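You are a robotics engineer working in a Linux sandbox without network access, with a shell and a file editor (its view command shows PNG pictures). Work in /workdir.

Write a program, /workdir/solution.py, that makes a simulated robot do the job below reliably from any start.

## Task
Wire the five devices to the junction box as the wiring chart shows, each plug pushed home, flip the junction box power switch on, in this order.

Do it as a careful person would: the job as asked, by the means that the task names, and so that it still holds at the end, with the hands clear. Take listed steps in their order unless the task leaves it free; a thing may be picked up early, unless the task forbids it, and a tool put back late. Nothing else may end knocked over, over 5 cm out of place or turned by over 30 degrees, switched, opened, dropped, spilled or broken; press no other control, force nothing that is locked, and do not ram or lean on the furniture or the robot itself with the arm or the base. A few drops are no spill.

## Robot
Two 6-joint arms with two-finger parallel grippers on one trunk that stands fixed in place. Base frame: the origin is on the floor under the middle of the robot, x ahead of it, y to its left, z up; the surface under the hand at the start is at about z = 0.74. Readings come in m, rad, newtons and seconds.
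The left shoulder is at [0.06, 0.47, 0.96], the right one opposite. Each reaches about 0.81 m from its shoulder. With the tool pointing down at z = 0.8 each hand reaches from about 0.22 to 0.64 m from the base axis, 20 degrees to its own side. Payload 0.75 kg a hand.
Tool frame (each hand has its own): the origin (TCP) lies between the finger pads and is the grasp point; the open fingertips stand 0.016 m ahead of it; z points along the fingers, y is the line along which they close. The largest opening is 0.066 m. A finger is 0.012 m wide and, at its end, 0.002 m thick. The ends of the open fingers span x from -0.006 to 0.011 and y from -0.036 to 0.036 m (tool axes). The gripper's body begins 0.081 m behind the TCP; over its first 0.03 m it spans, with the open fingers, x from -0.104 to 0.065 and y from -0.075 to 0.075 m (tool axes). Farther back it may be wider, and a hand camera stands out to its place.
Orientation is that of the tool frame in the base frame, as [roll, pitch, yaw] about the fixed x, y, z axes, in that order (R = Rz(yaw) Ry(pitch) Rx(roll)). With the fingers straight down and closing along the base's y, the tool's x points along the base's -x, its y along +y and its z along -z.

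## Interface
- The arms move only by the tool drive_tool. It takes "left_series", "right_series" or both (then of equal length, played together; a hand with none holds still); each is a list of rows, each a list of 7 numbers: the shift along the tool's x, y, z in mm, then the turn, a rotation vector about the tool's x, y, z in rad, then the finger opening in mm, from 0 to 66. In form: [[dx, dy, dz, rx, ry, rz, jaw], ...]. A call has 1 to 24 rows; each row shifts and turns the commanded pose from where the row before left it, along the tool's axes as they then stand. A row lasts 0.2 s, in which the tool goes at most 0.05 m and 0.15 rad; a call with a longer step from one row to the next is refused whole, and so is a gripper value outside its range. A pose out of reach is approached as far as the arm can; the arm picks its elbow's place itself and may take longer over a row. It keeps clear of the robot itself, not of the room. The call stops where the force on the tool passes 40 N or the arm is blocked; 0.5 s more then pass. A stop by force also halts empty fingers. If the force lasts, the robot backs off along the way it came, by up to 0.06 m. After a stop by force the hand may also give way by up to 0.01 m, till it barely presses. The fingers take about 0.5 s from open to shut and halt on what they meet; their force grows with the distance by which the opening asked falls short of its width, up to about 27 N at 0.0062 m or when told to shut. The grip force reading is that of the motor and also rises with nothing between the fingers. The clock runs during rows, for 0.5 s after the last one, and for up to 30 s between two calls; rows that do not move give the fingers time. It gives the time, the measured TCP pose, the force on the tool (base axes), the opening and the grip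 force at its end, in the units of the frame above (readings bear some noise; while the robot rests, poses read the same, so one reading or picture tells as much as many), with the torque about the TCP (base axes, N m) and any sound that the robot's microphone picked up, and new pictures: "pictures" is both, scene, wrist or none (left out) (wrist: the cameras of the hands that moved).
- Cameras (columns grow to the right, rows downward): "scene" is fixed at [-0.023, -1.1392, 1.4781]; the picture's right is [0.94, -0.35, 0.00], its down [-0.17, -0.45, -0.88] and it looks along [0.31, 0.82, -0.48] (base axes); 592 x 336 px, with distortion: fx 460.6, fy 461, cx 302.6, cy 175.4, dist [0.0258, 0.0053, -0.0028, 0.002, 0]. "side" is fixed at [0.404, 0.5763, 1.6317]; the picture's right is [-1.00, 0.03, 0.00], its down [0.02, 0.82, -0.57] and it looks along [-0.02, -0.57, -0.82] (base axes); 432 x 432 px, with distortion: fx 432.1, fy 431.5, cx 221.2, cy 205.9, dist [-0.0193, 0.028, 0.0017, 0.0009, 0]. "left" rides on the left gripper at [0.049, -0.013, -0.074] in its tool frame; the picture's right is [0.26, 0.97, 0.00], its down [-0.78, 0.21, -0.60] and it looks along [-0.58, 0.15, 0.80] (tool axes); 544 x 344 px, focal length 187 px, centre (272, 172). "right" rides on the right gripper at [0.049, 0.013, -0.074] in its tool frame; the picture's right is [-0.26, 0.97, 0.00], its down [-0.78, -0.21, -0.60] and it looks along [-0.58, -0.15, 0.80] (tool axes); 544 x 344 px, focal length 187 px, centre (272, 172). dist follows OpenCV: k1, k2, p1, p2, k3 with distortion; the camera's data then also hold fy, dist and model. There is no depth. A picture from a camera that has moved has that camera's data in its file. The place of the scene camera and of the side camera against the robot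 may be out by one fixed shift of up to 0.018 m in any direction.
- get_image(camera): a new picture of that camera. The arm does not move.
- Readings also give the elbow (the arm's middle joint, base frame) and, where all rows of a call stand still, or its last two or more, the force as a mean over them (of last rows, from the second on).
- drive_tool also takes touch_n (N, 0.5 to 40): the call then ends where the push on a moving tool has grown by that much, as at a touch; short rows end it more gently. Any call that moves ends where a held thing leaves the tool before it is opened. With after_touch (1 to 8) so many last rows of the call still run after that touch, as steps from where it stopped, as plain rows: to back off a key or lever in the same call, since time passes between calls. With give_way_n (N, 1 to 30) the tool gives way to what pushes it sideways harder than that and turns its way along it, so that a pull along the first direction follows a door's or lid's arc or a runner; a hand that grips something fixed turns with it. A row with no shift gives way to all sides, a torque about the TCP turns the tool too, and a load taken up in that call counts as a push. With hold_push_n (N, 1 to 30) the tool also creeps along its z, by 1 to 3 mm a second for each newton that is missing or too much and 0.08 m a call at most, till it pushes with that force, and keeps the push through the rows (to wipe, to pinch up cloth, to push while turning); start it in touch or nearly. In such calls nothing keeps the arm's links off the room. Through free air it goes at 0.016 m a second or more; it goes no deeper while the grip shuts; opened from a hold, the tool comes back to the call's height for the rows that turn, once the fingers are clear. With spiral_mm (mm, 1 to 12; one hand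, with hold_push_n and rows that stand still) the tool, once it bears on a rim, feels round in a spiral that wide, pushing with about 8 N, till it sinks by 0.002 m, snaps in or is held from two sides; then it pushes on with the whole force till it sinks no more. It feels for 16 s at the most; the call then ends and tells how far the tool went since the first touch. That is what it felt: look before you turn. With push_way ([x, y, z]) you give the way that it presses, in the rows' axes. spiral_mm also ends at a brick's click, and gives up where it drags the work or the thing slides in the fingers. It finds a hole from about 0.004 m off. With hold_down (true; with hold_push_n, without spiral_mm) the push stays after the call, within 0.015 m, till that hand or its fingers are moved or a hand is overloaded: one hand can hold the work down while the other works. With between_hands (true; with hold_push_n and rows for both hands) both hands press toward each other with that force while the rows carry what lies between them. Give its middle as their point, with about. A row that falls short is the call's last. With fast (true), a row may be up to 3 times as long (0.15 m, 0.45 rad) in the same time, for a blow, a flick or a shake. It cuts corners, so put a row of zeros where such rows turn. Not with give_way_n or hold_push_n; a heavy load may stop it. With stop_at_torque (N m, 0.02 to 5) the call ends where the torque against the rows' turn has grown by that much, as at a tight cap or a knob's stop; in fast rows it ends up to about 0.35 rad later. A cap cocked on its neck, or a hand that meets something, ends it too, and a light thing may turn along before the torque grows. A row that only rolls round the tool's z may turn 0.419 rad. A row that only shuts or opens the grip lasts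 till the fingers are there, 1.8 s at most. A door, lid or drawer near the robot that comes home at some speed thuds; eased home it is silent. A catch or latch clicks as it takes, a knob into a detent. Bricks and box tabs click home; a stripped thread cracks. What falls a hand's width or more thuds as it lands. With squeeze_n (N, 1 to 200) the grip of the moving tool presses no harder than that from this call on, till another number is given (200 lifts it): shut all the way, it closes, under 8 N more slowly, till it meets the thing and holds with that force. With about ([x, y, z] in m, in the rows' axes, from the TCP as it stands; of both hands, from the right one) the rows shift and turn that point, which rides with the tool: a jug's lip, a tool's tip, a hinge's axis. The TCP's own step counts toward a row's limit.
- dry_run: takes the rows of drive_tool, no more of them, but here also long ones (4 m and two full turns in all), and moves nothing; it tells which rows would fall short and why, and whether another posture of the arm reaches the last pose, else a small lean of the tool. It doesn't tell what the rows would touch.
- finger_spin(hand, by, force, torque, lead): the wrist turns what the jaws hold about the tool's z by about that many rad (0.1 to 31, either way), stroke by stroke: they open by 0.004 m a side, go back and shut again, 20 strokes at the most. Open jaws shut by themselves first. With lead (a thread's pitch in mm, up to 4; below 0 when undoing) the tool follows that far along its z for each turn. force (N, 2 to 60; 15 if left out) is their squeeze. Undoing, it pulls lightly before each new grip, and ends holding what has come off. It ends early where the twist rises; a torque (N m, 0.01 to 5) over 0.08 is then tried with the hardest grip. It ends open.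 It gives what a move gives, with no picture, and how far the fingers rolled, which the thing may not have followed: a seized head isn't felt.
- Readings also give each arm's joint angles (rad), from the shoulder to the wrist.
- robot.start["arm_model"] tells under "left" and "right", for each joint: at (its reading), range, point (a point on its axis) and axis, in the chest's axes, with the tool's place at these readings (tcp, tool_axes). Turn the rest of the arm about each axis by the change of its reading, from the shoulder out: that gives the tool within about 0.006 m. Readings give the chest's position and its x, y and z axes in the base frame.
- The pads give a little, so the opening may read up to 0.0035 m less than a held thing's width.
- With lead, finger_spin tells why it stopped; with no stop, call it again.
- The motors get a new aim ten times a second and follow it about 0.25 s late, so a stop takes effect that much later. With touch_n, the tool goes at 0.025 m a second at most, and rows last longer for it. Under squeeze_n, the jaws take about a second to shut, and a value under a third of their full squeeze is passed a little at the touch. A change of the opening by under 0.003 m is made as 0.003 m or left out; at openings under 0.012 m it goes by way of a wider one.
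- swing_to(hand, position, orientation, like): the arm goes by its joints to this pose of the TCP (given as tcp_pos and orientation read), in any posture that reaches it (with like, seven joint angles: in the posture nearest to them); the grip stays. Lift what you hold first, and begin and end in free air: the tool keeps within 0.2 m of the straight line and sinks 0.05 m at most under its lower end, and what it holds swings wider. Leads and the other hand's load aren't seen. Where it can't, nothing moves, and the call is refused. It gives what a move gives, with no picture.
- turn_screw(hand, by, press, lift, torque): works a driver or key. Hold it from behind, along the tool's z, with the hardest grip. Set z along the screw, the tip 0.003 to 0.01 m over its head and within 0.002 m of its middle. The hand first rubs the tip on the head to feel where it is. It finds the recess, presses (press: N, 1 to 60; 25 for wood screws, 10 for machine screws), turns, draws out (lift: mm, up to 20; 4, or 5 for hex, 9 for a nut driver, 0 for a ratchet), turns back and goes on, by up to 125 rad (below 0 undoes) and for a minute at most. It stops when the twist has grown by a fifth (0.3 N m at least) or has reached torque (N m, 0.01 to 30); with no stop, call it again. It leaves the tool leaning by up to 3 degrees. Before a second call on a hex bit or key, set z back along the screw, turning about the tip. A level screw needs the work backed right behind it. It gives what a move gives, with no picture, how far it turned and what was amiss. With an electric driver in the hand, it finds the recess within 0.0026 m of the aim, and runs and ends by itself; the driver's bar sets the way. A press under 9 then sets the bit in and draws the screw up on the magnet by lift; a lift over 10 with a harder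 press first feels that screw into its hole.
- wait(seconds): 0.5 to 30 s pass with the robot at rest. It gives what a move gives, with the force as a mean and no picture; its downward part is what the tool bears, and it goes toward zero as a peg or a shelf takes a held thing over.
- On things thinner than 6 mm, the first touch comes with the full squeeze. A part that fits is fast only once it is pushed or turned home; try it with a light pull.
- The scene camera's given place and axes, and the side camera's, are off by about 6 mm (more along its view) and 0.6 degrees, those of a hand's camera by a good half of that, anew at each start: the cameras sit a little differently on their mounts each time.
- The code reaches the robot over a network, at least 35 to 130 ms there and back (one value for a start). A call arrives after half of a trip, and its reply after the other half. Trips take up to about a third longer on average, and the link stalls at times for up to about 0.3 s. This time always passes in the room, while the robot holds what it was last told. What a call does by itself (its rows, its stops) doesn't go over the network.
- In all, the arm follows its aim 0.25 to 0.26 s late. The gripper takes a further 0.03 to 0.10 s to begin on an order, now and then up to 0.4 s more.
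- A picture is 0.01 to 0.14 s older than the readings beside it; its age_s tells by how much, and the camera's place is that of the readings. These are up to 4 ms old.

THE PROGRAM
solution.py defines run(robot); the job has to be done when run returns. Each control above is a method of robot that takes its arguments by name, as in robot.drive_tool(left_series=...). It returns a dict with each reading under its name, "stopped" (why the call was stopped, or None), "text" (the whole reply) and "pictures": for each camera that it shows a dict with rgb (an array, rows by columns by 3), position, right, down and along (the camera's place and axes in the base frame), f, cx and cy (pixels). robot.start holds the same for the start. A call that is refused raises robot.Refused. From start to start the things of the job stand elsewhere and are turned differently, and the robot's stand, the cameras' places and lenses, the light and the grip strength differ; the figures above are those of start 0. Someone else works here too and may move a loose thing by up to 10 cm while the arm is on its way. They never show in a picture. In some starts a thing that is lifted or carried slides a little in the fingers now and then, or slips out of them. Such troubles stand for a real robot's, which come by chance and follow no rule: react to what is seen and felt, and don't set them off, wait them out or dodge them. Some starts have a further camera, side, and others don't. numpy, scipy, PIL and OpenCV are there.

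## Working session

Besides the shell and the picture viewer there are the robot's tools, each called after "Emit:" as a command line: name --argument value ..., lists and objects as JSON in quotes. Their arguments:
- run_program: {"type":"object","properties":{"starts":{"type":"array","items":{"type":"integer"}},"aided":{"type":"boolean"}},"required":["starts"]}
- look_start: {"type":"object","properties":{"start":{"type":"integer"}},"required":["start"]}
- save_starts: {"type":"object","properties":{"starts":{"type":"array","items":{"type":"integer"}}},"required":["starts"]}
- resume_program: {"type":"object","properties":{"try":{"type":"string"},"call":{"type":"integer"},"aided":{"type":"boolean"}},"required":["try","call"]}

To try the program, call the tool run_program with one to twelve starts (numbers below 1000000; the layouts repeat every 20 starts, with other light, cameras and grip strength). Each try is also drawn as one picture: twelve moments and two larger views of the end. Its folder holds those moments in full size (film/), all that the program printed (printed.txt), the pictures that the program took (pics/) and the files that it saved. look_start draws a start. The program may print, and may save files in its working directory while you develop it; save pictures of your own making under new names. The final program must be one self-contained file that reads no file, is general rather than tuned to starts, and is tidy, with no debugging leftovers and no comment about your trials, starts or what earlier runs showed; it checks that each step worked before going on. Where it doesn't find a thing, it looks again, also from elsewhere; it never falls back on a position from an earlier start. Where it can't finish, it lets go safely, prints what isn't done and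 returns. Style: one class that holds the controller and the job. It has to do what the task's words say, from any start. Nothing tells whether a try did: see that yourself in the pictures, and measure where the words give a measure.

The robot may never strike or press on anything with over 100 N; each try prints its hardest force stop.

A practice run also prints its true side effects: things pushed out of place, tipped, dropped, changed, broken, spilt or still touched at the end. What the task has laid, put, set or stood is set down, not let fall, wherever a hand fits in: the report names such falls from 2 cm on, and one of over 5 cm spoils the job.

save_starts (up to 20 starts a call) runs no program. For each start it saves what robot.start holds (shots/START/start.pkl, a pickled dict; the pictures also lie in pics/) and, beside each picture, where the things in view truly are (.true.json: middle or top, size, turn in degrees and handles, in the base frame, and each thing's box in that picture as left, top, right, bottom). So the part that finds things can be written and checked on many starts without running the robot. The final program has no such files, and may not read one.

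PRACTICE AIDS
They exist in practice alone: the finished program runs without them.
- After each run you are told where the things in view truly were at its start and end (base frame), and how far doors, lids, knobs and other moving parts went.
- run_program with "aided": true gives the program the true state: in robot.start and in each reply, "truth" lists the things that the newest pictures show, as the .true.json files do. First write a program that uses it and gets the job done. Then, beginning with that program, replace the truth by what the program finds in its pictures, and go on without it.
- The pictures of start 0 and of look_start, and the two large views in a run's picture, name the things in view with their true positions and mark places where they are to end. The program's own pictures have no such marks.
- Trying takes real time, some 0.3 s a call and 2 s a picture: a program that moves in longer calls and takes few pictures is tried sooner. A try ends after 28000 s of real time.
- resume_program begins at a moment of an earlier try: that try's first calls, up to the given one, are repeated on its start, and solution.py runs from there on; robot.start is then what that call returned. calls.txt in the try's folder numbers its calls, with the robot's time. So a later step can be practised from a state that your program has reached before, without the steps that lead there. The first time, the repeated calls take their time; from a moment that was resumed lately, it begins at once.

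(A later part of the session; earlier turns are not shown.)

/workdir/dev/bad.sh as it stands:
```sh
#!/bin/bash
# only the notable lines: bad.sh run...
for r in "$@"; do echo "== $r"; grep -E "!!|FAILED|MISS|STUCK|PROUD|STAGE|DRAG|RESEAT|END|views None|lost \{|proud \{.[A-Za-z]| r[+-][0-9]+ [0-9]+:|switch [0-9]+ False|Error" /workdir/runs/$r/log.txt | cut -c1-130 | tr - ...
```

Emit:
run_program --starts '[100,101,102,104,105,118]'

```text
start 100: the program ran to its end; ended at 701 s after 509 calls; force stops 0; side effects: none; picture: runs/039_start100/film.png
truly, at the start (base frame, m): yellow lead middle [0.315, 0.275, 0.743]; yellow plug middle [0.381, 0.366, 0.747], turned -67.0 degrees; yellow plug middle [0.426, 0.26, 0.747], turned -67.0 degrees; black lead middle [0.304, -0.065, 0.745]; black plug middle [0.415, -0.05, 0.748], turned -113.0 degrees; black plug middle [0.375, -0.151, 0.748], turned -110.0 degrees; yellow lead middle [0.304, -0.424, 0.743]; yellow plug middle [0.399, -0.363, 0.747], turned -88.0 degrees; yellow plug middle [0.402, -0.479, 0.747], turned -88.0 degrees; black lead middle [0.239, 0.057, 0.744]; black plug middle [0.348, 0.089, 0.748], turned -106.0 degrees; black plug middle [0.317, -0.026, 0.749], turned -105.0 degrees; yellow lead middle [0.297, -0.05, 0.743]; yellow plug middle [0.382, 0.02, 0.747], turned -83.0 degrees; yellow plug middle [0.404, -0.095, 0.747], turned -84.0 degrees; junction box power switch middle [0.516, -0.09, 0.819], turned to -7.0 degrees (shut -7.0, open 7.0)
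truly, at the end (base frame, m): yellow lead middle [0.365, 0.07, 0.77]; yellow plug middle [0.456, 0.155, 0.786], turned -90.0 degrees; yellow plug middle [0.456, -0.014, 0.786], turned -90.0 degrees; black lead middle [0.377, -0.204, 0.771]; black plug middle [0.456, -0.086, 0.786], turned -89.0 degrees; black plug middle [0.455, -0.32, 0.785], turned -90.0 degrees; yellow lead middle [0.37, -0.154, 0.776]; yellow plug middle [0.456, -0.05, 0.786], turned -89.0 degrees; yellow plug middle [0.456, -0.255, 0.786], turned -90.0 degrees; black lead middle [0.372, -0.018, 0.771]; black plug middle [0.456, 0.088, 0.786], turned -89.0 degrees; black plug middle [0.456, -0.122, 0.786], turned -90.0 degrees; yellow lead middle [0.373, -0.083, 0.767]; yellow plug middle [0.456, 0.022, 0.786], turned -90.0 degrees; yellow plug middle [0.456, -0.188, 0.786], turned -90.0 degrees; junction box power switch middle [0.516, -0.09, 0.819], turned to 7.0 degrees (shut -7.0, open 7.0)
truly, parts that move: junction box power switch turns from -7 (shut) to 7 (open) degrees: -7 at the start, -7 to 7 on the way, 7 at the end
All five devices are wired and the power is on.

start 101: the program ran to its end; ended at 635 s after 473 calls; force stops 0; side effects: none; picture: runs/039_start101/film.png
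truly, at the start (base frame, m): yellow lead middle [0.331, 0.373, 0.743]; yellow plug middle [0.38, 0.475, 0.747], turned -57.0 degrees; yellow plug middle [0.444, 0.378, 0.747], turned -57.0 degrees; black lead middle [0.306, -0.133, 0.743]; black plug middle [0.391, -0.059, 0.748], turned -80.0 degrees; black plug middle [0.412, -0.173, 0.748], turned -80.0 degrees; yellow lead middle [0.237, -0.226, 0.744]; yellow plug middle [0.319, -0.147, 0.747], turned -76.0 degrees; yellow plug middle [0.344, -0.261, 0.747], turned -77.0 degrees; black lead middle [0.252, 0.249, 0.743]; black plug middle [0.361, 0.277, 0.748], turned -106.0 degrees; black plug middle [0.329, 0.166, 0.748], turned -106.0 degrees; yellow lead middle [0.304, 0.041, 0.743]; yellow plug middle [0.388, 0.116, 0.747], turned -79.0 degrees; yellow plug middle [0.41, 0.002, 0.747], turned -79.0 degrees; junction box power switch middle [0.516, 0.01, 0.819], turned to -7.0 degrees (shut -7.0, open 7.0)
truly, at the end (base frame, m): yellow lead middle [0.365, 0.17, 0.772]; yellow plug middle [0.456, 0.255, 0.786], turned -91.0 degrees; yellow plug middle [0.456, 0.086, 0.786], turned -90.0 degrees; black lead middle [0.377, -0.104, 0.77]; black plug middle [0.456, 0.014, 0.786], turned -89.0 degrees; black plug middle [0.456, -0.22, 0.786], turned -90.0 degrees; yellow lead middle [0.369, -0.055, 0.774]; yellow plug middle [0.455, 0.049, 0.786], turned -86.0 degrees; yellow plug middle [0.456, -0.155, 0.786], turned -90.0 degrees; black lead middle [0.371, 0.083, 0.772]; black plug middle [0.456, 0.188, 0.787], turned -90.0 degrees; black plug middle [0.456, -0.022, 0.786], turned -91.0 degrees; yellow lead middle [0.372, 0.018, 0.77]; yellow plug middle [0.456, 0.122, 0.786], turned -90.0 degrees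; yellow plug middle [0.456, -0.088, 0.786], turned -91.0 degrees; junction box power switch middle [0.516, 0.01, 0.819], turned to 7.0 degrees (shut -7.0, open 7.0)
truly, parts that move: junction box power switch turns from -7 (shut) to 7 (open) degrees: -7 at the start, -7 to 7 on the way, 7 at the end
All five devices are wired and the power is on.

start 102: the program ran to its end; ended at 662 s after 480 calls; force stops 0; side effects: none; picture: runs/039_start102/film.png
truly, at the start (base frame, m): yellow lead middle [0.323, 0.299, 0.743]; yellow plug middle [0.423, 0.351, 0.747], turned -93.0 degrees; yellow plug middle [0.416, 0.235, 0.747], turned -93.0 degrees; black lead middle [0.265, -0.144, 0.743]; black plug middle [0.343, -0.062, 0.748], turned -75.0 degrees; black plug middle [0.374, -0.174, 0.748], turned -74.0 degrees; yellow lead middle [0.288, -0.277, 0.743]; yellow plug middle [0.381, -0.214, 0.747], turned -87.0 degrees; yellow plug middle [0.387, -0.33, 0.747], turned -87.0 degrees; black lead middle [0.291, 0.169, 0.744]; black plug middle [0.351, 0.265, 0.748], turned -62.0 degrees; black plug middle [0.404, 0.162, 0.748], turned -63.0 degrees; yellow lead middle [0.301, 0.007, 0.743]; yellow plug middle [0.359, 0.104, 0.747], turned -62.0 degrees; yellow plug middle [0.413, 0.002, 0.747], turned -62.0 degrees; junction box power switch middle [0.516, 0.01, 0.819], turned to -7.0 degrees (shut -7.0, open 7.0)
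truly, at the end (base frame, m): yellow lead middle [0.365, 0.17, 0.772]; yellow plug middle [0.456, 0.255, 0.786], turned -90.0 degrees; yellow plug middle [0.456, 0.086, 0.786], turned -90.0 degrees; black lead middle [0.377, -0.104, 0.773]; black plug middle [0.456, 0.014, 0.786], turned -89.0 degrees; black plug middle [0.456, -0.22, 0.786], turned -90.0 degrees; yellow lead middle [0.37, -0.052, 0.775]; yellow plug middle [0.456, 0.05, 0.786], turned -89.0 degrees; yellow plug middle [0.456, -0.155, 0.786], turned -90.0 degrees; black lead middle [0.371, 0.081, 0.77]; black plug middle [0.456, 0.188, 0.785], turned -91.0 degrees; black plug middle [0.456, -0.022, 0.786], turned -90.0 degrees; yellow lead middle [0.372, 0.017, 0.769]; yellow plug middle [0.456, 0.122, 0.786], turned -90.0 degrees; yellow plug middle [0.456, -0.088, 0.786], turned -90.0 degrees; junction box power switch middle [0.516, 0.01, 0.819], turned to 7.0 degrees (shut -7.0, open 7.0)
truly, parts that move: junction box power switch turns from -7 (shut) to 7 (open) degrees: -7 at the start, -7 to 7 on the way, 7 at the end
All five devices are wired and the power is on.

start 104: the program ran to its end; ended at 781 s after 560 calls; force stops 0; side effects: none; picture: runs/039_start104/film.png
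truly, at the start (base frame, m): yellow lead middle [0.398, 0.369, 0.743]; yellow plug middle [0.462, 0.461, 0.747], turned -66.0 degrees; yellow plug middle [0.51, 0.356, 0.747], turned -66.0 degrees; black lead middle [0.269, -0.047, 0.744]; black plug middle [0.348, 0.034, 0.749], turned -75.0 degrees; black plug middle [0.378, -0.08, 0.748], turned -76.0 degrees; yellow lead middle [0.258, -0.191, 0.743]; yellow plug middle [0.349, -0.124, 0.747], turned -85.0 degrees; yellow plug middle [0.36, -0.239, 0.747], turned -84.0 degrees; black lead middle [0.27, 0.163, 0.744]; black plug middle [0.381, 0.188, 0.748], turned -108.0 degrees; black plug middle [0.344, 0.078, 0.749], turned -109.0 degrees; yellow lead middle [0.324, 0.055, 0.743]; yellow plug middle [0.422, 0.112, 0.747], turned -91.0 degrees; yellow plug middle [0.42, -0.004, 0.747], turned -91.0 degrees; junction box power switch middle [0.516, 0.01, 0.819], turned to -7.0 degrees (shut -7.0, open 7.0)
truly, at the end (base frame, m): yellow lead middle [0.365, 0.17, 0.772]; yellow plug middle [0.456, 0.255, 0.786], turned -90.0 degrees; yellow plug middle [0.456, 0.086, 0.786], turned -90.0 degrees; black lead middle [0.377, -0.104, 0.772]; black plug middle [0.456, 0.014, 0.786], turned -89.0 degrees; black plug middle [0.456, -0.22, 0.786], turned -90.0 degrees; yellow lead middle [0.37, -0.053, 0.775]; yellow plug middle [0.456, 0.05, 0.786], turned -89.0 degrees; yellow plug middle [0.456, -0.155, 0.786], turned -90.0 degrees; black lead middle [0.371, 0.082, 0.772]; black plug middle [0.456, 0.188, 0.786], turned -90.0 degrees; black plug middle [0.456, -0.022, 0.786], turned -90.0 degrees; yellow lead middle [0.371, 0.017, 0.768]; yellow plug middle [0.455, 0.122, 0.786], turned -89.0 degrees; yellow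 plug middle [0.456, -0.088, 0.786], turned -91.0 degrees; junction box power switch middle [0.516, 0.01, 0.819], turned to 7.0 degrees (shut -7.0, open 7.0)
truly, parts that move: junction box power switch turns from -7 (shut) to 7 (open) degrees: -7 at the start, -7 to 7 on the way, 7 at the end
All five devices are wired and the power is on.

start 105: the program ran to its end; ended at 1008 s after 722 calls; force stops 0; side effects: none; picture: runs/039_start105/film.png
truly, at the start (base frame, m): yellow lead middle [0.368, 0.471, 0.743]; yellow plug middle [0.417, 0.573, 0.747], turned -56.0 degrees; yellow plug middle [0.481, 0.476, 0.747], turned -56.0 degrees; black lead middle [0.262, 0.054, 0.743]; black plug middle [0.319, 0.151, 0.748], turned -61.0 degrees; black plug middle [0.375, 0.049, 0.748], turned -61.0 degrees; yellow lead middle [0.297, -0.213, 0.743]; yellow plug middle [0.391, -0.15, 0.747], turned -87.0 degrees; yellow plug middle [0.397, -0.265, 0.747], turned -87.0 degrees; black lead middle [0.304, 0.242, 0.745]; black plug middle [0.409, 0.282, 0.748], turned -100.0 degrees; black plug middle [0.389, 0.168, 0.748], turned -100.0 degrees; yellow lead middle [0.277, 0.149, 0.745]; yellow plug middle [0.374, 0.206, 0.747], turned -90.0 degrees; yellow plug middle [0.373, 0.091, 0.747], turned -91.0 degrees; junction box power switch middle [0.516, 0.11, 0.819], turned to -7.0 degrees (shut -7.0, open 7.0)
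truly, at the end (base frame, m): yellow lead middle [0.365, 0.27, 0.773]; yellow plug middle [0.456, 0.355, 0.786], turned -90.0 degrees; yellow plug middle [0.456, 0.186, 0.786], turned -90.0 degrees; black lead middle [0.378, -0.001, 0.771]; black plug middle [0.456, 0.114, 0.786], turned -90.0 degrees; black plug middle [0.456, -0.12, 0.786], turned -91.0 degrees; yellow lead middle [0.37, 0.048, 0.774]; yellow plug middle [0.456, 0.15, 0.786], turned -90.0 degrees; yellow plug middle [0.456, -0.055, 0.786], turned -90.0 degrees; black lead middle [0.371, 0.183, 0.773]; black plug middle [0.455, 0.288, 0.787], turned -89.0 degrees; black plug middle [0.456, 0.078, 0.786], turned -91.0 degrees; yellow lead middle [0.373, 0.117, 0.767]; yellow plug middle [0.456, 0.222, 0.786], turned -90.0 degrees; yellow plug middle [0.456, 0.012, 0.786], turned -90.0 degrees; junction box power switch middle [0.516, 0.11, 0.819], turned to 7.0 degrees (shut -7.0, open 7.0)
truly, parts that move: junction box power switch turns from -7 (shut) to 7 (open) degrees: -7 at the start, -7 to 7 on the way, 7 at the end
All five devices are wired and the power is on.

start 118: the program ran to its end; ended at 725 s after 520 calls; force stops 0; side effects: none; picture: runs/039_start118/film.png
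truly, at the start (base frame, m): yellow lead middle [0.278, 0.264, 0.744]; yellow plug middle [0.36, 0.342, 0.747], turned -78.0 degrees; yellow plug middle [0.384, 0.228, 0.747], turned -76.0 degrees; black lead middle [0.289, -0.116, 0.743]; black plug middle [0.376, -0.045, 0.748], turned -82.0 degrees; black plug middle [0.393, -0.16, 0.748], turned -82.0 degrees; yellow lead middle [0.327, -0.312, 0.743]; yellow plug middle [0.411, -0.237, 0.747], turned -79.0 degrees; yellow plug middle [0.433, -0.351, 0.747], turned -79.0 degrees; black lead middle [0.288, 0.162, 0.746]; black plug middle [0.399, 0.174, 0.748], turned -117.0 degrees; black plug middle [0.343, 0.052, 0.748], turned -127.0 degrees; yellow lead middle [0.276, 0.061, 0.743]; yellow plug middle [0.364, 0.132, 0.747], turned -84.0 degrees; yellow plug middle [0.38, 0.012, 0.747], turned -84.0 degrees; junction box power switch middle [0.516, 0.01, 0.819], turned to -7.0 degrees (shut -7.0, open 7.0)
truly, at the end (base frame, m): yellow lead middle [0.377, 0.153, 0.773]; yellow plug middle [0.456, 0.255, 0.786], turned 89.0 degrees; yellow plug middle [0.456, 0.086, 0.786], turned 90.0 degrees; black lead middle [0.378, -0.103, 0.771]; black plug middle [0.456, 0.014, 0.786], turned -90.0 degrees; black plug middle [0.456, -0.22, 0.786], turned -90.0 degrees; yellow lead middle [0.37, -0.052, 0.773]; yellow plug middle [0.456, 0.05, 0.786], turned -89.0 degrees; yellow plug middle [0.456, -0.155, 0.786], turned -91.0 degrees; black lead middle [0.37, 0.083, 0.776]; black plug middle [0.456, 0.188, 0.786], turned -89.0 degrees; black plug middle [0.456, -0.022, 0.786], turned -91.0 degrees; yellow lead middle [0.371, 0.017, 0.771]; yellow plug middle [0.456, 0.122, 0.786], turned -89.0 degrees; yellow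 plug middle [0.456, -0.088, 0.786], turned -91.0 degrees; junction box power switch middle [0.516, 0.01, 0.819], turned to 7.0 degrees (shut -7.0, open 7.0)
truly, parts that move: junction box power switch turns from -7 (shut) to 7 (open) degrees: -7 at the start, -7 to 7 on the way, 7 at the end
All five devices are wired and the power is on.
```

```bash
cd /workdir/dev; ./bad.sh $(ls ../runs | grep ^039) | grep -v " push " | head -70
```

```text
== 039_start100
 633 #461 DRAG 9 True
 633 #461 FAILED pressure switch
 701 #509 END [] real 828 []
== 039_start101
 635 #473 END [] real 747 []
== 039_start102
 589 #431 DRAG 9 True
 589 #431 FAILED pressure switch
 662 #480 END [] real 749 []
== 039_start104
 602 #423 !! shove stopped in row 3 (right hand): the arm was blocked; the commanded pose is now the measured one snap
 665 #472 STAGE (38,305,7 h24 r0)
 781 #560 END [] real 904 []
== 039_start105
 573 #410 STAGE (-55,-160,16 h-32 r-27)
 600 #419 DRAG 9 True
 600 #419 FAILED shift
 600 #419 FAILED X4
 631 #438 DRAG 10 True
 631 #438 FAILED X4
 886 #636 STAGE (-98,-389,7 h-2 r0)
 1008 #722 END [] real 1175 []
== 039_start118
 461 #334 DRAG 10 True
 461 #334 FAILED pressure switch
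 522 #375 STAGE (-157,207,8 h-59 r0)
 725 #520 END [] real 919 []
```

```bash
cd /workdir/dev; awk '$1>=490 && $1<=700' ../runs/039_start105/log.txt | grep -v "take " | cut -c1-200 | tr -s ' '; echo; grep -E "survey|CLEAR|LAY|CONNECT" ../runs/039_start118/log.txt | cut -c1-270 | tr -s ' ' | sed -e 's/ r-\?0)/)/g' -e 's/,[78] h/ h/g' | head -24; grep -B2 -A3 DRAG ../runs/039_start10[02]/log.txt | grep survey | cut -c30-130
```

```text
 492 #349 survey 5 views ['y (-100,-491,7 h-2 r0) (-99,-389,7 h-2 r0) 0.86', 'y (-37,366,7 h-2 r0) (-96,525,7 h27 r0) 0.67', 'b (-167,-236,8 h-51 r0) (-59,-166,8 h-61 r0) 0.62', 'b (-98,229,8 h6 r0) 
 492 #349 CONNECT signal lamp (-167,-236,8 h-51 r0)
 524 #370 push n2 t1.0 4:2.1 8:3.2 13:4.3 18:5.4 22:7.7 26:9.7 16:9.6 SNAP
 573 #410 survey 17 views ['y (-100,-491,7 h-1 r0) (-99,-389,7 h-2 r0) 0.78', 'y (-38,366,7 h-4 r0) (-97,526,7 h25 r0) 0.73', 'b signal lamp (-55,-160,16 h-32 r-27) 0.47', 'b (-99,229,8 h5 r0) (-104,
 573 #410 CONNECT X4 (-55,-160,16 h-32 r-27)
 573 #410 STAGE (-55,-160,16 h-32 r-27)
 600 #419 DRAG 9 True
 600 #419 FAILED shift
 600 #419 FAILED X4
 611 #428 survey 4 views ['y (-100,-490,7 h-2 r0) (-99,-389,7 h-2 r0) 0.91', 'y (-38,368,7 h-4 r0) (-96,526,7 h25 r0) 0.72', 'b signal lamp (-95,-99,8 h36 r0) 0.75', 'b (-99,230,8 h4 r0) (-104,325,8 
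 611 #428 CONNECT X4 (-95,-99,8 h36 r0)
 631 #438 DRAG 10 True
 631 #438 FAILED X4
 643 #449 survey 5 views ['y (-100,-491,7 h-2 r0) (-99,-389,7 h-2 r0) 0.74', 'y (-39,367,7 h-4 r0) (-96,525,7 h27 r0) 0.68', 'b signal lamp (-156,-100,8 h56 r0) 0.79', 'b (-98,230,8 h5 r0) (-104,325,
 643 #449 CONNECT X4 (-156,-100,8 h56 r0)
 683 #477 push n8 t-0.6 4:0.9 8:2.8 13:3.4 18:4.3 22:8.7 16:9.1 SNAP
 698 #491 survey 5 views ['y (-100,-491,7 h-3 r0) (-99,-390,7 h-1 r0) 0.85', 'y (-38,367,7 h-2 r0) (-96,525,7 h26 r0) 0.70', 'b (-99,231,8 h6 r0) (-104,325,8 h-1 r0) 0.59'] min 0.73
 698 #491 CONNECT X5 (-99,231,8 h6 r0)

 54 #47 survey 6 views ['y (-37,-400 h11) (-59,-287 h11) 0.75', 'y (-90,-38 h5) (-106,81 h6) 0.83', 'y (-85,178 h13) (-109,291 h12) 0.83', 'b (-77,-211 h8) (-94,-96 h8) 0.78', 'b (-127,2 h-37) (-71,123 h-27) 0.77'] min
 54 #47 CLEAR (-71,123 h-27)
 69 #54 LAY (-100,450 h0)
 94 #71 survey 4 views ['y (-39,-400 h10) (-61,-286 h11) 0.82', 'y (-91,-38 h6) (-109,97 h9) 0.73', 'y (-122,338 h-15) (-146,355 h64) 0.86', 'b (-78,-211 h9) (-95,-96 h9) 0.77', 'b (-158,209 h-59) (-98,447 h11) 0.82'] 
 94 #71 CLEAR (-91,-38 h6)
 107 #78 LAY (-160,-50 h0)
 128 #95 survey 5 views ['y (-38,-401 h10) (-59,-288 h11) 0.77', 'y (-161,-52 h-10) (-111,92 h6) 0.78', 'y (-122,336 h-12) (-145,355 h65) 0.86', 'b (-78,-210 h8) (-95,-96 h10) 0.78', 'b (-157,208 h-60) (-97,448 h9) 0.83
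 128 #95 CLEAR (-38,-401 h10)
 142 #102 LAY (-100,-410 h0)
 162 #119 survey 5 views ['y (-99,-410 h-1) (-61,-286 h8) 0.77', 'y (-159,-52 h-10) (-110,93 h7) 0.79', 'y (-122,337 h-10) (-145,355 h64) 0.87', 'b (-78,-210 h8) (-94,-95 h8) 0.79', 'b (-157,208 h-59) (-97,448 h10) 0.82
 162 #119 CLEAR (-61,-286 h8)
 178 #127 LAY (-100,-310 h0)
 198 #144 survey 5 views ['y (-98,-411 h-1) (-98,-310 h-2) 0.81', 'y (-160,-52 h-10) (-111,93 h7) 0.78', 'y (-122,336 h-10) (-145,355 h64) 0.85', 'b (-77,-210 h8) (-94,-97 h7) 0.69', 'b (-157,209 h-60) (-97,448 h10) 0.8
 198 #144 CONNECT X4 (-94,-97 h7)
 254 #184 survey 5 views ['y (-98,-410 h-1) (-98,-310 h-2) 0.76', 'y (-160,-52 h-9) (-110,93 h7) 0.76', 'y (-123,337 h-10) (-145,355 h64) 0.86', 'b X4 (-76,-205 h-29) 0.73', 'b (-157,208 h-60) (-97,447 h10) 0.82'] min 0.76
 254 #184 CONNECT signal lamp (-76,-205 h-29)
 302 #220 survey 5 views ['y (-99,-410 h-1) (-99,-310 h-2) 0.83', 'y (-159,-51 h-10) (-111,93 h7) 0.79', 'y (-122,335 h-12) (-146,355 h63) 0.78', 'b (-157,208 h-59) (-98,447 h9) 0.83'] min 0.77
 302 #220 CONNECT X1 (-111,93 h7)
 347 #256 survey 5 views ['y X1 (-149,-55 h-46) 0.84', 'y (-99,-411 h-0) (-99,-311 h-2) 0.85', 'y (-122,336 h-12) (-145,355 h65) 0.85', 'b (-156,208 h-59) (-97,447 h11) 0.82'] min 0.82
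 347 #256 CONNECT cylinder switch (-149,-55 h-46)
 395 #290 survey 5 views ['y (-98,-411 h-0) (-98,-311 h-2) 0.81', 'y (-122,337 h-11) (-145,355 h65) 0.84', 'b (-158,209 h-59) (-98,448 h9) 0.79'] min 0.83
 395 #290 CONNECT X3 (-98,-311 h-2)
 442 #324 survey 4 views ['y X3 (-127,-205 h-57) 0.82', 'y (-122,336 h-10) (-145,355 h62) 0.79', 'b (-157,208 h-60) (-97,447 h10) 0.80'] min 0.79
 442 #324 CONNECT pressure switch (-127,-205 h-57)
  617 #452 survey 2 views ['y X3 (-115,-230,7 h-65 r0) 0.86'] min 0.83
  637 #465 survey 2 views ['y X3 (-175,-202,7 h-76 r0) 0.89'] min 0.87
  575 #422 survey 2 views ['y X3 (-122,-184,7 h-50 r0) 0.79'] min 0.79
  598 #436 survey 2 views ['y X3 (-191,-184,7 h-77 r0) 0.83'] min 0.80
```

```bash
cd /workdir; cat src/b_panel.py; python3 -m pyflakes --version; awk 'length>130' src/*.py | wc -l;  awk 'length>120' src/*.py | wc -l
```

```text
# ---------------------------------------------------------------- the panel's landmarks

DOTS_PER_MM = 6


def tone(rgb):
    return np.sqrt(np.asarray(rgb, np.float32) + 4)


def decal(middle, up, width, height, colour):
    """A flat piece of the panel, seen from the robot's side, with a drawing of it."""
    image = np.empty((round(height * DOTS_PER_MM), round(width * DOTS_PER_MM), 3), np.float32)
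    image[:] = colour
    return Thing(middle=np.array(middle, float), right=-Y, up=up, image=image,
                 mask=np.ones(image.shape[:2], np.float32))


def decal_points(mark):
    rows, columns = mark.mask.shape
    v, u = np.mgrid[:rows, :columns]
    return (mark.middle + (u[..., None] - (columns - 1) / 2) / DOTS_PER_MM * mark.right
            - (v[..., None] - (rows - 1) / 2) / DOTS_PER_MM * mark.up)


def paint(mark, middle, width, height, colour, text=None):
    """Paints a rectangle, or lettering that fills it."""
    offset = decal_points(mark) - middle
    u, v = offset @ mark.right / width + 0.5, 0.5 - offset @ mark.up / height
    cover = ((u >= 0) & (u <= 1) & (v >= 0) & (v <= 1)).astype(np.float32)
    if text:
        ink = np.zeros((160, 300), np.uint8)
        cv2.putText(ink, text, (20, 130), cv2.FONT_HERSHEY_SIMPLEX, 4, 255, 19, cv2.LINE_AA)
        left, top, w, h = cv2.boundingRect(ink)
        if text.endswith("1"):
            cv2.line(ink, (left + w - 40, 130), (left + w + 14, 130), 255, 19)
            left, top, w, h = cv2.boundingRect(ink)
        cover *= sample(ink.astype(np.float32) / 255, np.stack([left + u * w, top + v * h], -1))
    mark.image += cover[..., None] * (np.float32(colour) - mark.image)


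def socket_decal(name, margin=6.0):
    y, kind, face = SOCKETS[name]
    radius = HOLE_RADIUS[kind]
    mark = decal((0, y, SOCKET_Z), Z, 2 * (radius + margin), 2 * (radius + margin), face)
    distance = np.linalg.norm(decal_points(mark) - mark.middle, axis=-1)
    mark.image[distance < radius + 1.3] = (100, 105, 110)
    mark.image[distance < radius] = (8, 10, 18)
    mark.mask[distance > radius + margin] = 0
    return mark


def paint_box_top(mark):
    for name in CHART:
        paint(mark, (9.8, SOCKETS[name][0] - 0.3, BOX_TOP), 20.0, 12.4, (235, 235, 235), name)
    paint(mark, (41.7, 45.3, BOX_TOP), 71.6, 17.8, (235, 235, 235))
    paint(mark, (41.7, 45.3, BOX_TOP), 61.0, 6.0, (190, 190, 190))
    paint(mark, (56.0, 45.3, BOX_TOP), 35.0, 9.0, (190, 190, 190))
    paint(mark, (51.0, -40.0, BOX_TOP), 23.0, 36.0, (220, 20, 20))
    return mark


def box_top_decal():
    mark = decal((34, 0, BOX_TOP), X, 190, 66, (65, 68, 72))
    return paint_box_top(mark)


def landmarks():
    marks = [socket_decal(name) for name in SOCKETS]
    for name in CHART:
        y = SOCKETS[name][0]
        front = decal((0, y, 63.5), Z, 25, 16, SOCKETS[name][2])
        paint(front, (0, y - 0.35, 65.0), 18.2, 11.0, (150, 155, 155), name)
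        marks += [front, paint_box_top(decal((11.5, y, BOX_TOP), X, 28, 18, (65, 68, 72)))]
    for y in (76.0, 15.5):
        marks.append(paint_box_top(decal((40.0, y, BOX_TOP), X, 24, 26, (65, 68, 72))))
    return marks


def match_decal(view, mark, reach, hidden=None):
    """Looks for the mark within reach pixels of where it is expected; gives (score, pixel) or None."""
    to_camera = view.place - mark.middle
    pixel = project(view, mark.middle)
    rows, columns = view.tone.shape[:2]
    if (unit(to_camera) @ np.cross(mark.right, mark.up) < 0.3 or -to_camera @ view.axes[:, 2] < 30
            or not (8 < pixel[0] < columns - 8 and 8 < pixel[1] < rows - 8)):
        return None
    spread = 2 * pixel_gradient(view, mark.middle) @ np.c_[mark.right, -mark.up] / DOTS_PER_MM
    half = (np.array(mark.mask.shape[::-1]) - 1) / 2
    size = np.ceil(np.abs(spread) @ half).astype(int) + 1
    if size.max() > 120 or np.linalg.svd(spread)[1][1] * DOTS_PER_MM < 0.6:
        return None
    warp = np.c_[2 * spread, 2 * size + 0.5 - 2 * spread @ half]
    shape = tuple(2 * size + 1)
    drawn, mask = (cv2.resize(cv2.warpAffine(a, warp, (2 * shape[0], 2 * shape[1]), borderMode=border), shape,
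                              interpolation=cv2.INTER_AREA)
                   for a, border in ((mark.image, cv2.BORDER_REPLICATE), (mark.mask, cv2.BORDER_CONSTANT)))
    drawn = tone(cv2.GaussianBlur(drawn, (0, 0), 1.3))
    pad = size + round(2 * reach)
    grid = pixel + np.stack(np.meshgrid(np.arange(-pad[0], pad[0] + 1), np.arange(-pad[1], pad[1] + 1)), -1) / 2
    mask = (mask > 0.9).astype(np.float32)
    whole = mask.sum()
    if hidden is not None:
        inner = grid[pad[1] - size[1]:pad[1] + size[1] + 1, pad[0] - size[0]:pad[0] + size[0] + 1]
        mask *= sample(hidden, inner, 1.0) < 0.1
    if mask.sum() < max(0.5 * whole, 60):
        return None
    score = np.nan_to_num(cv2.matchTemplate(sample(view.tone, grid), drawn, cv2.TM_CCOEFF_NORMED, mask=mask),
                          posinf=0.0, neginf=0.0)
    best, place = peak(score)
    shift = place - (pad - size)
    return None if np.abs(shift).max() >= round(2 * reach) else (best, pixel + shift / 2)


def find_box_top(view, hidden):
    """Searches the box's top over camera tilts; gives (score, tilt, where its middle lies in the view's frame)."""
    top = box_top_decal()
    step = 2.5
    drawn = tone(cv2.resize(top.image, None, fx=1 / (step * DOTS_PER_MM), fy=1 / (step * DOTS_PER_MM),
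                            interpolation=cv2.INTER_AREA))
    drawn = cv2.GaussianBlur(drawn, (0, 0), 0.8)
    x, y = np.mgrid[720:340:-step, 450:-450:-step]
    level = np.stack([x, y, np.full(x.shape, 740 + BOX_TOP)], -1)
    image = cv2.GaussianBlur(view.tone, (0, 0), 1.0)
    image[hidden > 0.5] = tone((65, 68, 72))
    found = []
    for tilt in itertools.product(np.radians([-6, -3, 0, 3, 6]), repeat=3):
        tilted = Thing(**{**vars(view), "axes": rotation(tilt) @ view.axes})
        score, place = peak(cv2.matchTemplate(sample(image, project(tilted, level), 8.0), drawn, cv2.TM_CCOEFF_NORMED))
        column, row = place + (np.array(drawn.shape[1::-1]) - 1) / 2
        found.append((score, tilted, level[0, 0] - step * (row * X + column * Y) - top.middle))
    return max(found, key=lambda f: f[0])


# ---------------------------------------------------------------- the fingers

# Edges of a finger near its tip (mm in the tool frame, y from the pad), and which way they face.
FINGER_EDGES = [((-2.0, 0.2, 14.1), (-16.3, 4.1, -25.0), 16, -1), ((5.6, 0.0, 15.8), (0.9, 0.0, 15.8), 4, -1),
                ((8.2, 3.3, 14.2), (12.8, 12.3, -7.4), 12, 1)]
# Its parts, each a hull of stations: x, z, and the inner and outer y.
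FINGER_PARTS = [[(-2.3, 16, 0, 2.6), (8.3, 16, 0, 2.6), (11, -10, 3, 15), (15, -31, 5.5, 24), (-21, -38, 5.5, 26)],
                [(16.5, -32, 5.5, 26.5), (24.5, -43, 6.5, 29.5), (25, -52, 7, 30), (20, -57, 7, 30), (-30, -54, 7, 30),
                 (-21, -38, 5.5, 26)],
                [(19, -57, 7, 30), (-24, -57, 7, 30), (12, -78, 7, 30), (-24, -78, 7, 30)]]


def finger_corners(part, side, gap):
    return np.array([(x, side * (gap / 2 + y), z) for x, z, *across in part for y in across])


def finger_mask(view, gap, margin=4):
    """1 where the fingers hide the scene; the view is in the tool frame."""
    mask = np.zeros(view.tone.shape[:2], np.uint8)
    for side, part in itertools.product((1, -1), FINGER_PARTS):
        corners = project(view, finger_corners(part, side, gap))
        cv2.fillConvexPoly(mask, cv2.convexHull(corners.round().astype(np.int32)), 1)
    return cv2.dilate(mask, np.ones((2 * margin + 1,) * 2, np.uint8)).astype(np.float32)


def edge_offsets(image, pixels, normals, reach, weigh=None):
    """How far along each normal the image rises most steeply, and by how much it rises."""
    steps = np.arange(-reach - 1, reach + 1.01, 0.25)
    profile = sample(image, pixels[:, None] + steps[:, None] * normals[:, None])
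    rise, steps = profile[:, 8:] - profile[:, :-8], steps[4:-4]
    best = (rise * (weigh(profile[:, :-8]) if weigh else 1)).argmax(1)
    height = rise[np.arange(len(best)), best]
    weight = np.maximum(rise - 0.7 * height[:, None], 0) * (np.abs(steps - steps[best, None]) < 1.6)
    return weight @ steps / (weight.sum(1) + 1e-9), height


def fit_mount(view, gap):
    """Moves the view (tool frame) till the open fingers' edges lie on their outline; gives the share that fits."""
    points, tangents, signs = [], [], []
    for side, (a, b, count, sign) in itertools.product((1, -1), FINGER_EDGES):
        points.append((np.linspace(a, b, count) + gap / 2 * Y) * (1, side, 1))
        tangents.append(np.tile(np.subtract(b, a) * (1, side, 1), (count, 1)))
        signs.append(np.full(count, sign * side))
    points, tangents, signs = map(np.concatenate, (points, tangents, signs))
    image = cv2.GaussianBlur(view.tone.max(2), (0, 0), 0.6)
    prior, moved = 1 / np.array([3.5, 3.5, 3.5, 0.006, 0.006, 0.006]) ** 2, np.zeros(6)
    for reach in (26, 26, 18, 12, 8, 5, 3, 2, 2):
        pixels, gradient = project(view, points), pixel_gradient(view, points)
        along = unit(np.einsum("nij,nj->ni", gradient, tangents))
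        normals = np.c_[along[:, 1], -along[:, 0]] * signs[:, None]
        offset, height = edge_offsets(image, pixels, normals, reach, lambda inside: inside < 9)
        pull = np.einsum("ni,nij->nj", normals, gradient)
        j = np.c_[-pull, np.cross(pull, points - view.place)]
        step = np.zeros(6)
        for _ in range(6):
            weight = (height > 1.5) / (1 + ((offset - j @ step) / (0.2 * reach)) ** 2) / 0.25
            step = np.linalg.solve(j.T @ (j * weight[:, None]) + np.diag(prior), j.T @ (weight * offset) - prior * moved)
        moved += step
        view.place, view.axes = view.place + step[:3], rotation(step[3:]) @ view.axes
    return np.mean((height > 1.5) & (np.abs(offset) < 0.7))


def resect(view, points, pixels, tolerance):
    """Moves the view a little so that the points fall on their pixels."""
    prior, moved = 1 / np.array([15, 15, 8, 0.06, 0.06, 0.06]) ** 2, np.zeros(6)
    for _ in range(6):
        gradient, error = pixel_gradient(view, points), pixels - project(view, points)
        j = np.concatenate([-gradient, np.cross(gradient, (points - view.place)[:, None])], -1).reshape(-1, 6)
        weight = np.repeat(4 / (1 + (error ** 2).sum(1) / tolerance ** 2), 2)
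        step = np.linalg.solve(j.T @ (j * weight[:, None]) + np.diag(prior), j.T @ (weight * error.ravel()) - prior * moved)
        moved += step
        view.place, view.axes = view.place + step[:3], rotation(step[3:]) @ view.axes



def lamp_is_lit(view):
    circle = np.array([(np.cos(a), np.sin(a), 0) for a in np.linspace(0, 2 * np.pi, 16, False)])
    lamp, top = (np.median(sample(view.rgb, project(view, POWER_LAMP + radius * circle)).mean(-1)) for radius in (1.5, 10))
    return lamp > min(1.6 * top, 200)
10
50
python3.13: No module named pyflakes
```

```bash
cd /workdir; awk 'length>128 {print FILENAME":"FNR": "$0}' src/*.py; python3 - <<'E'
import ast,re,glob
s=''.join(open(f).read() for f in sorted(glob.glob('/workdir/src/*.py')))
t=ast.parse(s)
names=[n.name for n in ast.walk(t) if isinstance(n,ast.FunctionDef)]+[x.id for n in t.body if isinstance(n,ast.Assign) for tg in n.targets for x in ast.walk(tg) if isinstance(x,ast.Name)]
print('unused',[n for n in names if len(re.findall(r'\b'+n+r'\b',s))<2])
for f in ast.walk(t):
    if isinstance(f,ast.FunctionDef):
        st={x.id for x in ast.walk(f) if isinstance(x,ast.Name) and isinstance(x.ctx,ast.Store)}|{a.arg for a in f.args.args}
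        ld={x.id for x in ast.walk(f) if isinstance(x,ast.Name) and isinstance(x.ctx,ast.Load)}
        if st-ld-{'_','self'}: print(f.name,st-ld-{'_','self'})
print('nodoc',[f.name for f in ast.walk(t) if isinstance(f,ast.FunctionDef) and not ast.get_docstring(f)])
print(len(re.findall('picture',s)), [l for l in s.split('\n') if 'picture' in l and 'view = Thing' in l or '.picture' in l or 'picture=' in l])
E
```

```text
src/c_plugs.py:115:     poses = np.array([(*(cell + 3 * along), heading, 0) for cell in cells for heading, along in zip(headings, direction(headings))])
src/c_plugs.py:144:             raised = [fit_plug(views, kind, pose + np.r_[ray / ray[2] * height, 0, 0], (3, 3, 6, 0.1, 0.3)) for height in (14, 32)]
src/c_plugs.py:166:                       for a in np.linspace(-0.9, 0.9, 7)] for r, stations in ((body, (-1, -2, -3.5, -7)), (ring, (1, 2, 3.5, 6)))])
src/c_wires.py:20:     beside = np.array([[(s, side * (RADII[plug.kind][2] + u), 0) for s in range(-14, 7, 4) for u in (2, 3.5, 5)] for side in (-1, 1)])
src/d_ctrl.py:223:                     joints.append(self.joints_for(arm, start + share * (place - start), rotation(share * turn) @ now, joints[-1]))
src/d_ctrl.py:237:                 hand=arm.hand, position=(place / 1000).tolist(), orientation=Rotation.from_matrix(axes).as_euler("xyz").tolist(),
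src/f_survey.py:54:             for post in sorted((p for p in chosen if p.arm is arm), key=lambda p: arm.side * p.pose[0][1] * (-1 if views else 1)):
src/f_survey.py:89:                 begun = [seated_plug(name) for name in self.seated if SOCKETS[name][1] == kind and PARTNER[name] not in self.seated]
src/f_survey.py:99:         """Looks at the seated plugs; those that aren't there any more are struck off. Gives the gaps of those that stand out."""
src/g_job.py:10:         above = {(k, i) if last == {k} else (i, k) for (i, upper), (k, lower) in itertools.permutations(enumerate(self.leads), 2)
src/g_job.py:64:             if self.reaches(arm, tool_at(hold, (HOME + 8, y, SOCKET_Z, 0, 0), roll), tool_at(hold, (-35, y, CARRY_HEIGHT + 5, 0, 0), roll)):
src/g_job.py:132:         if plug_fit(views[1], plug.kind, plug.pose[None])[0] < 0.5 or not self.move(arm, raised(grasp, 18), raised(grasp, -2.5), step=6):
src/g_job.py:183:         there = next((goal for goal in (spot, plug.pose) if goal is not None and arm.gap > 3 and self.carry(arm, hold, goal)), None)
src/g_job.py:277:                 home = self.work_home(arm, mouth, (18, 22, 26), touch + 9, np.sign(up - 0.1)) or self.push_from_behind(arm, name, axes)
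src/g_job.py:335:             if cable[k, 0] - length > BENCH_EDGE + 10 and self.can_take(arm, piece, hold) and self.reaches(arm, ahead(grasp, -length)):
unused ['__init__', 'run']
nodoc ['unit', 'rotation', 'rotation_vector', 'jacobian', 'project', 'rays', 'on_level', 'sample', 'tone', 'decal_points', 'socket_decal', 'paint_box_top', 'box_top_decal', 'landmarks', 'finger_corners', 'lamp_is_lit', 'on_bench', 'direction', 'seated_plug', 'plug_ends', 'arch_middle', 'plug_axes', 'raised', 'ahead', 'fit', 'lying', '__init__', 'build_arm', 'take_readings', 'to_panel', 'to_base', 'pose', 'look', 'place_view', 'hidden', 'sight_marks', 'rows_for_joints', 'grip', 'rest_pose', 'empty_sockets', 'arches', 'reaches', 'can_take', 'holds', 'run', 'grasps', 'ways']
16 ['        view = Thing(arm=arm, q=arm.q.copy(), gap=arm.gap, rgb=picture["rgb"], tone=tone(picture["rgb"]), f=picture["f"],', '                     centre=np.array([picture["cx"], picture["cy"]]) - 0.5, picture=picture)']
```

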